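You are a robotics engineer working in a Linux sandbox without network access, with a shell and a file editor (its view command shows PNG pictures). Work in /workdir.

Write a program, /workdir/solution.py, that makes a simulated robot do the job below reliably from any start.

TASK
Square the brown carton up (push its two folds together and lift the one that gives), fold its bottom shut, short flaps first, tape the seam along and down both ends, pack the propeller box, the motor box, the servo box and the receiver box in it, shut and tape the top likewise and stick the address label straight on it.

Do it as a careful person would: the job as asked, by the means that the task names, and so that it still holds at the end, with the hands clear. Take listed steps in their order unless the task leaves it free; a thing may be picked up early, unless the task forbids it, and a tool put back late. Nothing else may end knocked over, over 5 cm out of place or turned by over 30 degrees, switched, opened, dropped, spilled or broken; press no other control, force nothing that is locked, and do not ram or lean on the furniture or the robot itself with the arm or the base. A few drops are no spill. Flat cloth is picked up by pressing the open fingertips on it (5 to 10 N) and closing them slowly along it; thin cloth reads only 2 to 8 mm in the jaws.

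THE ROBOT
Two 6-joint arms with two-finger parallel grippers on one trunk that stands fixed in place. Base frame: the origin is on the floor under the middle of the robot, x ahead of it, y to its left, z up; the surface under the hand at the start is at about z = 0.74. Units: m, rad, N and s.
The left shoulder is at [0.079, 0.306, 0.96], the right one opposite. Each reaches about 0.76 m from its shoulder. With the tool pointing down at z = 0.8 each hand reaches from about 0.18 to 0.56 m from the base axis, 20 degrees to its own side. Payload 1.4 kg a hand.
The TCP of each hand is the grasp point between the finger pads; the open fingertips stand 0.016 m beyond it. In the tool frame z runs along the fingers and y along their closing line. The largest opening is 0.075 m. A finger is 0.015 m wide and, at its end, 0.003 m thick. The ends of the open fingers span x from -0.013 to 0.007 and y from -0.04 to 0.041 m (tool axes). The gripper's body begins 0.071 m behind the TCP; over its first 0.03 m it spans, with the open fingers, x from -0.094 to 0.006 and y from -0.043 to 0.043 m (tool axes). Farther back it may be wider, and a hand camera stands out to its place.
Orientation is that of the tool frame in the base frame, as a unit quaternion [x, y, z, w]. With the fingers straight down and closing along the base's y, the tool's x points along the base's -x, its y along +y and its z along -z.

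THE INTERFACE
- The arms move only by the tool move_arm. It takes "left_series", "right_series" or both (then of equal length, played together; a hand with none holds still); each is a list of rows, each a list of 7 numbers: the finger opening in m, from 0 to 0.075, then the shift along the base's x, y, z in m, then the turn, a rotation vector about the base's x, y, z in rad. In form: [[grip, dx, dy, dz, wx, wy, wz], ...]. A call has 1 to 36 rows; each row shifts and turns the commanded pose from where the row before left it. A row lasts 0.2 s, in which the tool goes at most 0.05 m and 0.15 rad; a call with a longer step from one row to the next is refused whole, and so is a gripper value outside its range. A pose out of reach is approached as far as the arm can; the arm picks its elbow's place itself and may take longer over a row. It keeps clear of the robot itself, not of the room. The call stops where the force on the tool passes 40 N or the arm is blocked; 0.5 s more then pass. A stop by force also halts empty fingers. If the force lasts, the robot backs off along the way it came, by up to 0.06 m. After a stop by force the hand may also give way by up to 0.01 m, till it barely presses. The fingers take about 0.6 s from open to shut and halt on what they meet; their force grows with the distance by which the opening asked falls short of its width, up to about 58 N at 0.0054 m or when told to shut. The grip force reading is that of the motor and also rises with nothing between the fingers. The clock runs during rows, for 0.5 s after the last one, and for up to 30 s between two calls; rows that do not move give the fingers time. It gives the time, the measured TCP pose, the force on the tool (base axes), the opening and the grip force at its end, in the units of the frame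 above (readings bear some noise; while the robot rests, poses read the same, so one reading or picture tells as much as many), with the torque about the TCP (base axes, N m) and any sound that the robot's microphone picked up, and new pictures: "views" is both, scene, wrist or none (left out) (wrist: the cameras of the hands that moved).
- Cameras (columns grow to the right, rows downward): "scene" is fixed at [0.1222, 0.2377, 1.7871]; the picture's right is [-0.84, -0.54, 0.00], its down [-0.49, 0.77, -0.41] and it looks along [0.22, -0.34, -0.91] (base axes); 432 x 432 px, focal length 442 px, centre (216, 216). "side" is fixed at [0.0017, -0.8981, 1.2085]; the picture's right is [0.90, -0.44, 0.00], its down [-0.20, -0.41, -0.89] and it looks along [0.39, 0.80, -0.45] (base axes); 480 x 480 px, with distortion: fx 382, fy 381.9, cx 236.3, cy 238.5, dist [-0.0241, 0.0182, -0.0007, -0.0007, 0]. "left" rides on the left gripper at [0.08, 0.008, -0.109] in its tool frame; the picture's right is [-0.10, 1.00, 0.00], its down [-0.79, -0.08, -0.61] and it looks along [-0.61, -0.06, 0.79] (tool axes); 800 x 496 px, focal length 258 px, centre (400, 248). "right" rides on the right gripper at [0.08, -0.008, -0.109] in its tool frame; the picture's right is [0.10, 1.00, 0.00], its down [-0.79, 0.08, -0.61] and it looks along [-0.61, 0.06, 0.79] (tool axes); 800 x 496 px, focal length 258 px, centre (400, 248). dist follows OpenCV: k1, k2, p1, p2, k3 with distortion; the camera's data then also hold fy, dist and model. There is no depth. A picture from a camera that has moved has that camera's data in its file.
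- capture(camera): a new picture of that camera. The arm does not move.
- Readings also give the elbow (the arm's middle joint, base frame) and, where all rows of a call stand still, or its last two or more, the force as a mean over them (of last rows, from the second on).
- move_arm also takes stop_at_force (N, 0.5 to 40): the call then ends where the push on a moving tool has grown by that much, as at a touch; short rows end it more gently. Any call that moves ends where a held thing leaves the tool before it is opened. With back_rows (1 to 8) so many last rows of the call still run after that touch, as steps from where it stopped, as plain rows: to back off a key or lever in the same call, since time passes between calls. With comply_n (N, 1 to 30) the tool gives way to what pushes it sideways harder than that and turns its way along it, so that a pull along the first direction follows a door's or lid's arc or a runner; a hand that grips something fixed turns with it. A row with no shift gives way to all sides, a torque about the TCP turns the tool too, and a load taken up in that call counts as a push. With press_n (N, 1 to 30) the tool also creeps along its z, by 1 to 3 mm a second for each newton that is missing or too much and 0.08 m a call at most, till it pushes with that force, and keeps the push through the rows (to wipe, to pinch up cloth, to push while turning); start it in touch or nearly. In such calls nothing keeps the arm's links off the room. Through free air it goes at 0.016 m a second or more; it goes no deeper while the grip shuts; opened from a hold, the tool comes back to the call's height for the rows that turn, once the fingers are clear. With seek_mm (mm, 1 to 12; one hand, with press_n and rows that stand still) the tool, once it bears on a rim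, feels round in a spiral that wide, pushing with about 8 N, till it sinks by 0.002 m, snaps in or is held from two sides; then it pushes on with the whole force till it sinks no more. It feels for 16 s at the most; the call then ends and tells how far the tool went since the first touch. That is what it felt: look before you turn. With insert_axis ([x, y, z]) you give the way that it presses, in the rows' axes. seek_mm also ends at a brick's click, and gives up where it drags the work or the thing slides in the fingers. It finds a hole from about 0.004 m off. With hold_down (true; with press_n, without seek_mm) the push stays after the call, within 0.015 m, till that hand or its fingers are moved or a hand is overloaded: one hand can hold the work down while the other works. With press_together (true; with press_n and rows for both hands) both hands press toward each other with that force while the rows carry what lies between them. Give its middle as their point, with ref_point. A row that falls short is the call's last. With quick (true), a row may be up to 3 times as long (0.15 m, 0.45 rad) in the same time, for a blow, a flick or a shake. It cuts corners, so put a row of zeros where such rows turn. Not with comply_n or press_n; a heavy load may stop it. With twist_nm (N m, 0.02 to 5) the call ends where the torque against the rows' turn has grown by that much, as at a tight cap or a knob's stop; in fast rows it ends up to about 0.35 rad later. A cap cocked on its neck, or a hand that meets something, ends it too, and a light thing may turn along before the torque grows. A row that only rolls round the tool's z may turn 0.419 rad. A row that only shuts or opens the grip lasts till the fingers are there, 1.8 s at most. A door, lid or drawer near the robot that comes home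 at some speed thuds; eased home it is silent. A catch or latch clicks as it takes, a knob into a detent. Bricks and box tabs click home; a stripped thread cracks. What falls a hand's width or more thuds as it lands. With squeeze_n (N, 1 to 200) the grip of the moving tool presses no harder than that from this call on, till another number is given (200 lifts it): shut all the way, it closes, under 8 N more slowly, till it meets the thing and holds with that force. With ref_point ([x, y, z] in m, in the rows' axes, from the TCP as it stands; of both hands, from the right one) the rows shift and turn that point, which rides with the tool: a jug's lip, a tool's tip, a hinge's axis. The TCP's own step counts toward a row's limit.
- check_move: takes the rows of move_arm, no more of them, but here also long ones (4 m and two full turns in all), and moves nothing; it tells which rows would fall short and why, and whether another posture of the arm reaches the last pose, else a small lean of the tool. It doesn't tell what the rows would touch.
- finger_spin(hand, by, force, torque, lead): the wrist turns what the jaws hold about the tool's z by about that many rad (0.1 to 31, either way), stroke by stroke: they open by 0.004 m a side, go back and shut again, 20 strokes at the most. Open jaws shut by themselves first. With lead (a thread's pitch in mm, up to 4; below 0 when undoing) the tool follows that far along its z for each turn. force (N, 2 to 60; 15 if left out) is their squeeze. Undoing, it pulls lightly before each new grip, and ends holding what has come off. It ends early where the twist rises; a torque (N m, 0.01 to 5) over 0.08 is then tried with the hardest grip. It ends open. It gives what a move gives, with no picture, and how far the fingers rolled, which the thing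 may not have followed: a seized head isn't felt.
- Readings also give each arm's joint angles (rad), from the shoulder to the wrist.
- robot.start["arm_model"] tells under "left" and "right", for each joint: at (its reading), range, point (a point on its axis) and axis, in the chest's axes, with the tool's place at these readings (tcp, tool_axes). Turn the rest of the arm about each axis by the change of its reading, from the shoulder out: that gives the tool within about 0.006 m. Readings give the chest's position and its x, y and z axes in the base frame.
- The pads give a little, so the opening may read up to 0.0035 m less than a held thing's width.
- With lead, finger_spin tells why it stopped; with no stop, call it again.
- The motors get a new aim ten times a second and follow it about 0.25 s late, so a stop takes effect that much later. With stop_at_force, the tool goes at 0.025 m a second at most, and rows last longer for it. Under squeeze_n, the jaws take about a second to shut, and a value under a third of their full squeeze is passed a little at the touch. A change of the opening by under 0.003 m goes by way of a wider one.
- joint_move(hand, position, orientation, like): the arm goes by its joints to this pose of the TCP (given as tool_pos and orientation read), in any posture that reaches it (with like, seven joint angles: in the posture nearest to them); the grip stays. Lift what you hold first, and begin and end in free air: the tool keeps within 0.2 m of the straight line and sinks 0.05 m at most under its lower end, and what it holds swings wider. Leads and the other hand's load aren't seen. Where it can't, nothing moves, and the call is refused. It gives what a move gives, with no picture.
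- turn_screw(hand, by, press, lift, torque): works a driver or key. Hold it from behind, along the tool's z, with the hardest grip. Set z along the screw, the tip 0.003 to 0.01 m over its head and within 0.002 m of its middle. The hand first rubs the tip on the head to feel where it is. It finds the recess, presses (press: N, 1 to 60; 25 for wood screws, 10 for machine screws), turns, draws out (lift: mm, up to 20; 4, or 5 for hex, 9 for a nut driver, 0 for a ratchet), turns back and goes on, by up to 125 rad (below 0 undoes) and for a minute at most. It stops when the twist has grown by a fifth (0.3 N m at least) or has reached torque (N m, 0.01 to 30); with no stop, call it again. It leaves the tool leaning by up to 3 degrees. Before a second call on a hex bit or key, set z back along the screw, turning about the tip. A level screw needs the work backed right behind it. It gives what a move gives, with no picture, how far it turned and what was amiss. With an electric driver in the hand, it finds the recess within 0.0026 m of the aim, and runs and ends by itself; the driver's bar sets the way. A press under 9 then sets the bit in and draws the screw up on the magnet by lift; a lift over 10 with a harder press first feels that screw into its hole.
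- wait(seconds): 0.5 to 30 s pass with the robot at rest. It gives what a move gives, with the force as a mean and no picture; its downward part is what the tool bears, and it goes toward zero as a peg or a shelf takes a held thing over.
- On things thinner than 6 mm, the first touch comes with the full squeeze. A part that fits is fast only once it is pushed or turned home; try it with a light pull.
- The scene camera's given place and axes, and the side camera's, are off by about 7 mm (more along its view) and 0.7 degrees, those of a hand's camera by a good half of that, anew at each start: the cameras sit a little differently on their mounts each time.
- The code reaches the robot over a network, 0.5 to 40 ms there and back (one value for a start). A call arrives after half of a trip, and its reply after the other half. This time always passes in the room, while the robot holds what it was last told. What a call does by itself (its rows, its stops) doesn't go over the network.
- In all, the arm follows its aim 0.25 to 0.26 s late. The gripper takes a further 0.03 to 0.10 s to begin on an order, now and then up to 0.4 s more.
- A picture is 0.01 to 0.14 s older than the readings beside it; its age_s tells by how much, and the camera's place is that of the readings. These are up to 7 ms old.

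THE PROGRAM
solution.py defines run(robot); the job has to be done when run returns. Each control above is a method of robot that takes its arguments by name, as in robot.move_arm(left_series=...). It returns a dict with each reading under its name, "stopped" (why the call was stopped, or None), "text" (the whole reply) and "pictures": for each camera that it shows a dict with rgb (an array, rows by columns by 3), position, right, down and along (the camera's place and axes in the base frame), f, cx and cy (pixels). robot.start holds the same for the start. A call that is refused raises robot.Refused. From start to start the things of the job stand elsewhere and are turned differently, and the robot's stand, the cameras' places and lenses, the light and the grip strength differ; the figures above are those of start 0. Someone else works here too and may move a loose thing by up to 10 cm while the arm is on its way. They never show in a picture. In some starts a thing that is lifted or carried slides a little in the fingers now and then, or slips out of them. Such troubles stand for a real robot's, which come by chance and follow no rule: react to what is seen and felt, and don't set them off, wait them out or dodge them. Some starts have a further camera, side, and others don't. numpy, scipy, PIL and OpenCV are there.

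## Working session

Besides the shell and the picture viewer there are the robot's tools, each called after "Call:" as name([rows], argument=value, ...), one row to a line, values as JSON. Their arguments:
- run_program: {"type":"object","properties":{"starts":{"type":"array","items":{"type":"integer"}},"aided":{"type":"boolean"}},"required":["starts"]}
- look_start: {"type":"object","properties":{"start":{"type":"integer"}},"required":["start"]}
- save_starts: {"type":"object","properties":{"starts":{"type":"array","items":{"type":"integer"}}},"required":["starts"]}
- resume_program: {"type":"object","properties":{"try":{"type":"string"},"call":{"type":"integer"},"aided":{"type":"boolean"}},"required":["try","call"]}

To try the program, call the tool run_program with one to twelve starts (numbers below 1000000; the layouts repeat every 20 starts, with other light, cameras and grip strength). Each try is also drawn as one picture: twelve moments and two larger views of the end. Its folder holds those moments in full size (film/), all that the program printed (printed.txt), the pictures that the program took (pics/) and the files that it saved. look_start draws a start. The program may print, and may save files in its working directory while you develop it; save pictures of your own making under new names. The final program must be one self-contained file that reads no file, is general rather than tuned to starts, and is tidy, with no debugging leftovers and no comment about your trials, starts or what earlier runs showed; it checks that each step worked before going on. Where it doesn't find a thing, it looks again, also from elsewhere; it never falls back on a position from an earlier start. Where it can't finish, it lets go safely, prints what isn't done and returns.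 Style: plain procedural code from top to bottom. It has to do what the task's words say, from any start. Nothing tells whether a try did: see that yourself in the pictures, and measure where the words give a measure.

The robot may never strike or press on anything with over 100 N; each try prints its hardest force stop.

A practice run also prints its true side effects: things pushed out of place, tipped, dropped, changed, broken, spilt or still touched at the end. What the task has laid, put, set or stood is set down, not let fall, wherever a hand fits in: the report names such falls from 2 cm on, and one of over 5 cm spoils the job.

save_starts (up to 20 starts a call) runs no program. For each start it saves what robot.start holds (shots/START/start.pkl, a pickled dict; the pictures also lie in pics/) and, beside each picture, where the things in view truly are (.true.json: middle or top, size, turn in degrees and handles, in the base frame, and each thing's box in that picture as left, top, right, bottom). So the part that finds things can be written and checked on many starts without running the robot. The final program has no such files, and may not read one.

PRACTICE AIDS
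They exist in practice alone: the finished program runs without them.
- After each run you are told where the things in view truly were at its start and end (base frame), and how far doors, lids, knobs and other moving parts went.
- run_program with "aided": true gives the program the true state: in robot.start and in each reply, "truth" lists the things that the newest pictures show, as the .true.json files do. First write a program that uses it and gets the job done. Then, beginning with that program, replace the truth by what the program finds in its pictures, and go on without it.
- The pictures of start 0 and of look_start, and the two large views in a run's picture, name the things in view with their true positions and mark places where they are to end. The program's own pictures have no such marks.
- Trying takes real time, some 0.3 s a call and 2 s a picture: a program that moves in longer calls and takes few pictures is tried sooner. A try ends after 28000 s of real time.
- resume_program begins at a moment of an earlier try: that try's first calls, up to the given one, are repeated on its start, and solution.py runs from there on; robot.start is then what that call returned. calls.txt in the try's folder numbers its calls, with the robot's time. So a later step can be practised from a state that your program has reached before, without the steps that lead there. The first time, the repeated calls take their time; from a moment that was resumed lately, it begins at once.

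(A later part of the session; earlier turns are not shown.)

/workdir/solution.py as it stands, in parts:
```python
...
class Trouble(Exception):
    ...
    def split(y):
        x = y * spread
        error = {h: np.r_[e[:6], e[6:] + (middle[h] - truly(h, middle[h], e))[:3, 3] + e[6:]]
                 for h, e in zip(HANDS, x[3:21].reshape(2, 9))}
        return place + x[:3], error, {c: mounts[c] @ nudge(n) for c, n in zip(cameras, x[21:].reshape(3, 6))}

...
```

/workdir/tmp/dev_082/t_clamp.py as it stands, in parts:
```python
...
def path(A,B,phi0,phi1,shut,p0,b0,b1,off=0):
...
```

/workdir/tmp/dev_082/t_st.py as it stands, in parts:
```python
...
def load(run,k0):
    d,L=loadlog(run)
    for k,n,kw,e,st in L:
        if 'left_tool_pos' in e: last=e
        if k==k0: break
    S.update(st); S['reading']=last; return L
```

View /workdir/tmp/ver_084_b.png

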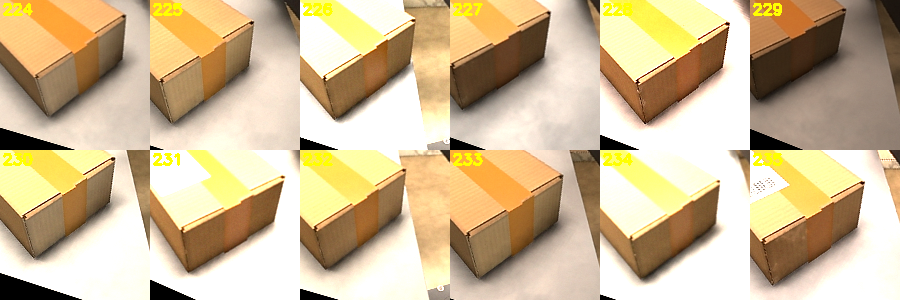

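```bash
cd /workdir/dev; cat carry.py; ls ../runs/084_start234; grep -n -i -E "stop|thud" ../runs/084_start234/calls.txt | cut -c1-260 | head
```

```text
from see import *

WORK_GRIP = (0, -10, 0)
GUN_BALLS = np.array([*[[*(ROLL + rot(Z, a) @ (0.028 * X)), 0.031] for a in range(0, 360, 60)], [*ROLLER, 0.029], [0.1, -0.03, 0, 0.029],
                      [0.07, -0.03, 0, 0.029], [-0.005, -0.025, -0.015, 0.022], [-0.005, 0.003, -0.015, 0.022],
                      *[[h, HANDLE, 0, 0.018] for h in (-0.138, -0.105, -0.072, -0.04)]])


def hold_pose(name, size, flip, lean, tilt):
    """The tool's pose on a box or the gun that lies at the origin."""
    if name == "gun":
        point = [-0.075 if flip else -0.052, HANDLE, GUN_HEIGHT - 0.003 - 0.0012 * min(0, lean + 10) * bool(flip)]
    else:
        point = [0, 0, max(size[2] - 0.008, 0.024 + 0.0004 * abs(tilt))]
    return pose(point, rot(Z, flip) @ rot(X, tilt) @ rot(Y, lean) @ aim(-Z, X))


def opening_for(name, size):
    return OPEN if name == "gun" else min(OPEN, size[1] + 0.026)


def beam_and(more):
    """The stand's beam and some room before it, which the robot keeps for itself."""
    return block(np.eye(4), BEAM[0], BEAM[-1] + more * X)


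def holds(hand, name, T, size, flips=None, leans=(0, 8, -8), tilts=(0, 6, -6), room=0.06, also=()):
    """The holds (flip, lean, tilt) by which the hand gets at the thing at T, the best first."""
    distance, found = gauge(hand, ("table", name, *HANDS), [*also, beam_and(0.012)]), []
    beneath = clearance(S["world"]["table"] + thing_blocks(name, T, size))
    for flip in flips or range(0, 360, 90 if size and size[0] == size[1] else 180):
        for lean in leans:
            for tilt in tilts:
                low = T @ hold_pose(name, size, flip, lean, tilt)
                (q, below), high = joints(hand, low), shifted(low, 0.05 * Z)
                reached = below > room and min(joints(hand, high)[1], stretch_left(hand, low), stretch_left(hand, high)) > room
                clear = distance(*balls(hand, q, opening_for(name, size))).min() if reached else -1
                if clear > -0.001 and beneath(apply(low, hand_body(hand, opening_for(name, size)))).min() > 0.002:
                    found.append((abs(lean) / 2 + abs(tilt) - 500 * min(clear, 0.025) - 20 * min(below, 0.3), flip, lean, tilt))
                    break
    return [hold[1:] for hold in sorted(found)]


def ready_holds(name, T, size, later=False):
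    """The holds by which the right hand can take a thing for work: now, or later, with the carton open on its work spot."""
    carton = block(frame(*S["places"]["work"]), (-0.095, -0.13, 0), (0.095, 0.13, 0.19))
    return holds("right", name, T, size, *[[v] for v in WORK_GRIP] * (name == "gun"), room=0.14 if later else 0.06, also=[carton, beam_and(0.02)] * later)


def footprint(name, size):
    """Points on the outline of a thing that lies at the origin."""
    rims = [c[[0, 2, 6, 4]] for c in corners_of(thing_blocks(name, np.eye(4), size))]
    return np.vstack([np.linspace(rim, np.roll(rim, 1, 0), 4)[1:].reshape(-1, 3) for rim in rims]) + 0.02 * Z


def zones_for(name):
    """The room that a thing has to leave free: for the carton, the hands and, unless it is the gun, for the work with the gun."""
    for_gun = [block(frame(*S["places"]["work"]), (-0.04, -0.2, 0), (0.04, 0.17, 0.1)),
               block(S["things"]["gun"][0], (-0.09, HANDLE - 0.052, 0), (-0.04, HANDLE + 0.052, 0.1))]
    return S["zones"] + for_gun * (name != "gun")


def inside_table(points):
    return -(points[..., :2] @ S["edges"][:, :2].T + S["edges"][:, 2]).max((-2, -1))


def free_spots(name, size, to_stay=True):
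    """Poses where a thing is clear of everything and, if it is to stay, of the room kept for the carton, the handiest first."""
    distance, rim, found = clearance(world_without("table", name) + zones_for(name) * to_stay), footprint(name, size), []
    spots = np.array([[x, y, TABLE] for x in np.arange(0.2, 0.62, 0.02) for y in np.arange(-0.7, -0.25 if name == "gun" else 0.45, 0.02)])
    spots = spots[np.linalg.norm(spots[:, :2] - BASE["right"][:2], axis=1) < 0.62]
    for yaw in np.radians(range(-20, 91, 10) if name == "gun" else range(0, 180, 30)):
        points = spots[:, None] + rim @ turn(yaw * Z).T
        inside = inside_table(points)
        keep = (inside > (-0.02 if name == "gun" else 0.01)) & (clear_of_stand(points) > 0.02)
        clear = distance(points[keep].reshape(-1, 3)).reshape(-1, len(rim)).min(1)
        far = np.maximum(np.linalg.norm(spots[keep, :2] - BASE["right"][:2], axis=1), 0.44)
        cost = far / 3 - np.minimum(clear, 0.05) - np.minimum(inside[keep], 0.03)
        cost += 0.02 * np.linalg.norm(spots[keep] - S["things"][name][0][:3, 3], axis=1)
        found += [(c, x, y, yaw) for c, (x, y, _), room in zip(cost, spots[keep], clear) if room > 0.015]
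    return [frame(*spot[1:]) for spot in sorted(found)]


def holding(hand):
    """The name of what the hand holds. Notes it as lost if the jaws have shut on nothing."""
    if hand in S["held"] and gap(hand) < 0.012:
        name = S["held"].pop(hand)[0]
        S["things"][name] = frame(*measured(hand)[:2, 3], 0), S["things"][name][1]
        S["load"][hand] = NO_LOAD
    return S["held"].get(hand, [None])[0]


def where(name):
    """A thing's pose on the table and its size; it is looked for first if it was lost."""
    if name not in S["world"]:
        find([name], S["things"][name][0][:2, 3])
    return S["things"][name]


def loose_things():
    """The names of the things that lie about, each with its place known."""
    names = [name for name in ("gun", *BOXES) if name not in S["packed"]]
    for name in names:
        where(name)
    return names


def take(hand, name, hold):
    """Pick a thing up by this hold. Tells whether it still lay there when the hand came."""
    T, size = S["things"][name]
    grip = hold_pose(name, size, *hold)
    above = shifted(T @ grip, 0.05 * Z)
    S["missed"].add((hand, name, hold[0]))
    lead = hover(hand, above, opening_for(name, size))
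    if not spot(name, [look(hand)], place_of(T), 0.04):
        del S["world"][name]
    off, turned = apart(T, S["things"][name][0])
    if name not in S["world"] or off > 0.015 or turned > 0.2 or S["things"][name][1] != size:
        S["missed"].clear()
        return False
    low = S["things"][name][0] @ grip
    go(hand, shifted(low, lead + 0.035 * Z), speed=0.08)
    lead = settle({hand: shifted(low, 0.035 * Z)})[hand]
    go(hand, shifted(low, lead), speed=0.08)
    lead = settle({hand: low})[hand]
    go(hand, aimed(hand), grip=0, squeeze_n=200 if name == "gun" else 20)
    DBG[0]("shut", name, gap(hand))
    if abs(gap(hand) - (size[1] if size else 0.023)) > 0.007:
        go(hand, aimed(hand), aimed(hand), aimed(hand), grip=opening_for(name, size))
        raise Trouble(f"the jaws have missed the {name}")
    S["missed"].clear()
    S["slid"].discard(hand)
    del S["world"][name]
    if name == "gun":
        load = GUN_BALLS + (0, 0, GUN_HEIGHT, 0)
    else:
        load = np.array([[x * (size[0] - size[1]), 0, size[2] / 2, 0.6 * size[1]] for x in np.linspace(-0.5, 0.5, 4)])
    grip = hold_pose(name, size, *hold[:2], 0)
    S["held"][hand], S["load"][hand] = (name, hold, grip), np.c_[apply(inv(grip), load[:, :3]), load[:, 3]]
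    out = (0.02 - clear_of_stand(apply(S["things"][name][0], footprint(name, size))).clip(max=0.02)) * X
    go(hand, *[shifted(low, lead + d) for d in (0.005 * Z, out + 0.005 * Z, out + 0.05 * Z)], speed=0.08)
    require(holding(hand), f"the {name} has slipped out")
    return True


def note_slide(hand):
    """Note that what the hand holds hangs lower in the jaws than it was taken."""
    S["slid"].add(hand)
    S["load"][hand] = S["load"][hand] + (0, 0, 0.02, 0)


def lower(hand, low, lead):
    """Lower what the hand holds till the tool is at low or it rests. Gives the hand's lead."""
    for height in (0.042, 0.034) * (hand in S["slid"]) + (0.026, 0.017, 0.008, 0.004, 0):
        require(holding(hand), f"the {hand} hand has lost its load")
        go(hand, shifted(low, lead + height * Z), speed=0.06)
        if force(hand)[2] > (10 if height > 0.01 else 5):
            break
        if height == 0.008:
            lead = settle({hand: shifted(low, height * Z)})[hand]
    if force(hand)[2] > 10:
        go(hand, shifted(aimed(hand), 0.003 * Z))
    return lead


def release(hand):
    name = S["held"].pop(hand)[0]
    S["load"][hand] = NO_LOAD
    go(hand, aimed(hand), aimed(hand), aimed(hand), grip=min(OPEN, gap(hand) + (0.03 if name == "gun" else 0.013)))


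def put(hand, T, hold=None):
    """Set what the hand holds down on the table at T. If it rests too high, the table has to be looked at first."""
    name, taken, _ = S["held"][hand]
    size = S["things"][name][1]
    low = T @ hold_pose(name, size, *(hold or taken))
    above = shifted(low, 0.05 * Z)
    lower(hand, low, hover(hand, above))
    if measured(hand)[2, 3] > low[2, 3] + 0.016 and hand not in S["slid"]:
        note_slide(hand)
        raise Trouble(f"the {name} has slid in the jaws, or something lies where it is to go")
    note(name, T, size)
    release(hand)
    go(hand, shifted(above, 0.02 * Z), speed=0.1)


def put_away(hand):
    """Set what the hand holds down where it lay, or on a free spot if it cannot go there."""
    name, hold, _ = S["held"][hand]
    (T, size), distance = S["things"][name], clearance(world_without("table"))
    rim = apply(T, footprint(name, size))
    goals = [T] * bool(min(distance(rim).min(), clear_of_stand(rim)) > 0.015) + free_spots(name, size)
    for room in (0.1, 0.03):
        for goal in goals:
            if holds(hand, name, goal, size, *[[v] for v in hold], room=room):
                return put(hand, goal)
    raise Trouble(f"there is no place to put the {name}")


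def untried(hand, name, options):
    """Those of these holds that have not just failed."""
    return [hold for hold in options if (hand, name, hold[0]) not in S["missed"]]


def ways_to_take(name, T, size):
    """The hands and holds by which a thing at T can be moved."""
    leans, tilts = (0, 10, -10, 15, -15, 20, -20), (0, 6, -6) if name == "gun" else (0, 8, -8, 16, -16, 24, -24)
    return [(hand, hold) for hand in HANDS for hold in untried(hand, name, holds(hand, name, T, size, None, leans, tilts))[:4]]


def pressing_pose(name, point, shift):
    """A hand and its pose with the fingertips on this point of a thing, from where it can go through this shift."""
    for lean in (0, 15, 30, 45):
        for roll in (0, 90, -90):
            for hand in HANDS:
                out, distance = point - BASE[hand], gauge(hand, ("table", name))
                T = tip(point, axes(np.degrees(np.arctan2(out[1], out[0])), lean, roll))
                postures = [joints(hand, shifted(T, d)) for d in (0.04 * Z, 0 * Z, shift / 2, shift)]
                if all(room > 0.08 and distance(*balls(hand, q, 0)).min() > 0.005 for q, room in postures):
                    return hand, T


def plan_slide(name):
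    """A hand, its pose on top of a thing, and a short clear shift after which the thing can be taken."""
    T, size = S["things"][name]
    rim, distance = apply(T, footprint(name, size)), clearance(world_without("table", name))
    clear = lambda shift: distance(np.vstack(np.linspace(rim, rim + shift, 5)[1:])).min()
    shifts = [rot(Z, azimuth) @ (length * X) for length in (0.06, 0.11, 0.16, 0.21) for azimuth in range(0, 360, 15)]
    for shift in sorted(shifts, key=lambda shift: np.linalg.norm(shift) - 3 * min(clear(shift), 0.05)):
        if clear(shift) >= min(0.015, clear(0 * X)) and inside_table(rim + shift) > min(0, inside_table(rim)):
            if all(ways_to_take(name, shifted(T, part * shift), size) for part in (0.7, 1)):
                point = apply(T, size[2] * Z) if size else apply(T, ROLL + 0.054 * Z) - 0.024 * unit(shift)
                found = pressing_pose(name, point, shift)
                if found:
                    return *found, shift
    raise Trouble(f"no hand gets at the {name}")


def slide(name):
    """Press on a thing that no hand can take, and slide it to where one can."""
    S["missed"].clear()
    hand, start, shift = plan_slide(name)
    DBG[0]("slide", name, hand, start[:3, 3], start[:3, 2], shift)
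    lead = hover(hand, shifted(start, 0.04 * Z), 0)
    for height in np.arange(0.009, -0.02, -0.003):
        go(hand, shifted(start, lead + height * Z), speed=0.05)
        if force(hand)[2] > 10:
            break
    note(name, shifted(S["things"][name][0], shift), S["things"][name][1])
    go(hand, shifted(aimed(hand), shift), speed=0.05)
    go(hand, shifted(start, lead + shift + 0.05 * Z), speed=0.08)
    check_place(hand, name)


def check_place(hand, name):
    """Look where a thing has got to, and park the hand."""
    seen_there = spot(name, [look(hand)], place_of(S["things"][name][0]), 0.06)
    park(hand)
    if not seen_there:
        del S["world"][name]
        where(name)


def plan_move(name, for_work):
    """A hand, its hold on a thing, a free spot and the hold there. Spots where the right hand can take it for work come first."""
    T, size = S["things"][name]
    takes = ways_to_take(name, T, size)
    for handy, most in ((True, 8), (True, 24), (False, 24)):
        for goal in free_spots(name, size, handy or not for_work):
            if not (handy or for_work) or ready_holds(name, goal, size, handy):
                for hand, hold in takes:
                    puts = abs(hold[2]) <= most and holds(hand, name, goal, size, hold[:1] * (name == "gun"), hold[1:2], (0,) if name == "gun" else (0, 8, -8))
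                    if puts:
                        return hand, hold, goal, puts[0]
    raise Trouble(f"there is no place to put the {name}")


def move(name, for_work):
    """Take a thing to a free spot."""
    for _ in range(5):
        if name in loose_things() and ways_to_take(name, *where(name)):
            hand, hold, goal, there = plan_move(name, for_work)
            DBG[0]("move", name, hand, hold, place_of(goal), there)
            if take(hand, name, hold):
                put(hand, goal, there)
                return check_place(hand, name)
        else:
            slide(name)
    raise Trouble(f"the {name} is never where it was")


def fetch(name):
    """Get a thing into the right hand, ready for work, by way of a handier spot if need be."""
    for _ in range(6):
        if holding("right") == name:
            return
        options = untried("right", name, ready_holds(name, *where(name)))
        if options:
            take("right", name, options[0])
        else:
            move(name, True)
    raise Trouble(f"the {name} cannot be picked up")
calls.txt
film
film.png
pics
printed.txt
solution.py
```

```bash
cd /workdir/dev; cat > /tmp/v2.py <<'E'
import glob,json,os,cv2,numpy as np
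out=[]
for s,C in ((229,(0.396,-0.182)),(227,(0.403,-0.17)),(235,(0.399,-0.146))):
    F=sorted(glob.glob(f'/workdir/runs/084_start{s}/pics/*left*.png'),key=lambda f:int(os.path.basename(f).split('_')[0]))
    last=int(os.path.basename(F[-1]).split('_')[0]); F=[f for f in F if int(os.path.basename(f).split('_')[0])>last-75]
    n=np.array([-.44,.9,0]); a=np.array([.9,.44,0]); P=np.r_[C,0.792]+.124*n
    def q(f):
        c=json.load(open(f[:-4]+'.json')); v=np.array(c['position'])-P; v/=np.linalg.norm(v); return v@n-(v@c['along']>-0.65)-3*(v@c['down']<0.05)
    f=max(F,key=q); print(f); c=json.load(open(f[:-4]+'.json')); R=np.array([c['right'],c['down'],c['along']])
    u=np.linspace(.12,-.12,360); w=np.linspace(.09,-.08,255)
    Q=(P+u[None,:,None]*a+w[:,None,None]*np.array([0,0,1.])-c['position'])@R.T
    m=(Q[...,:2]/Q[...,2:]*c['f']+[c['cx'],c['cy']]).astype(np.float32)
    o=cv2.GaussianBlur(cv2.remap(cv2.imread(f),m[...,0],m[...,1],cv2.INTER_CUBIC).astype(np.float32),(0,0),1.5)
    o=np.clip(o*150/np.median(o[100:170,110:250,2]),0,255).astype(np.uint8); cv2.putText(o,str(s),(4,20),0,.6,(255,0,0),2); out.append(o)
cv2.imwrite('/workdir/tmp/ver_084_c.png',np.hstack(out))
E
python3 /tmp/v2.py; python3 t_lint.py | tail -n 5; cd ..; cmp solution.py tmp/final_082.py && cmp solution.py runs/084_start234/solution.py && echo "solution.py is the tested file"
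```

```text
/workdir/runs/084_start229/pics/715_left.png
/workdir/runs/084_start227/pics/755_left.png
/workdir/runs/084_start235/pics/759_left.png
unused ['run'] twice []
[]
Counter({120: 59, 130: 18})
solution.py is the tested file
```

View /workdir/tmp/ver_084_c.png

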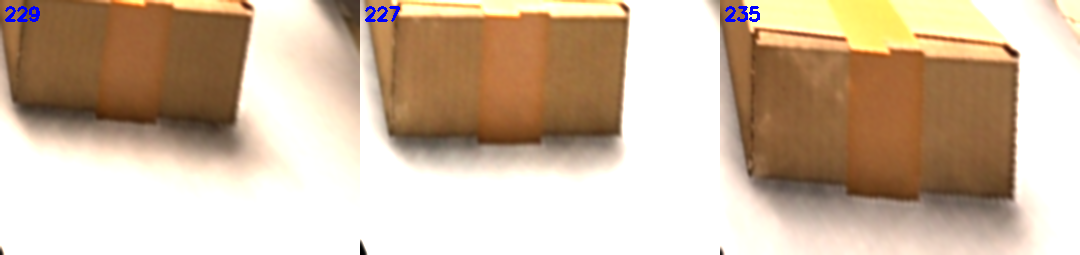

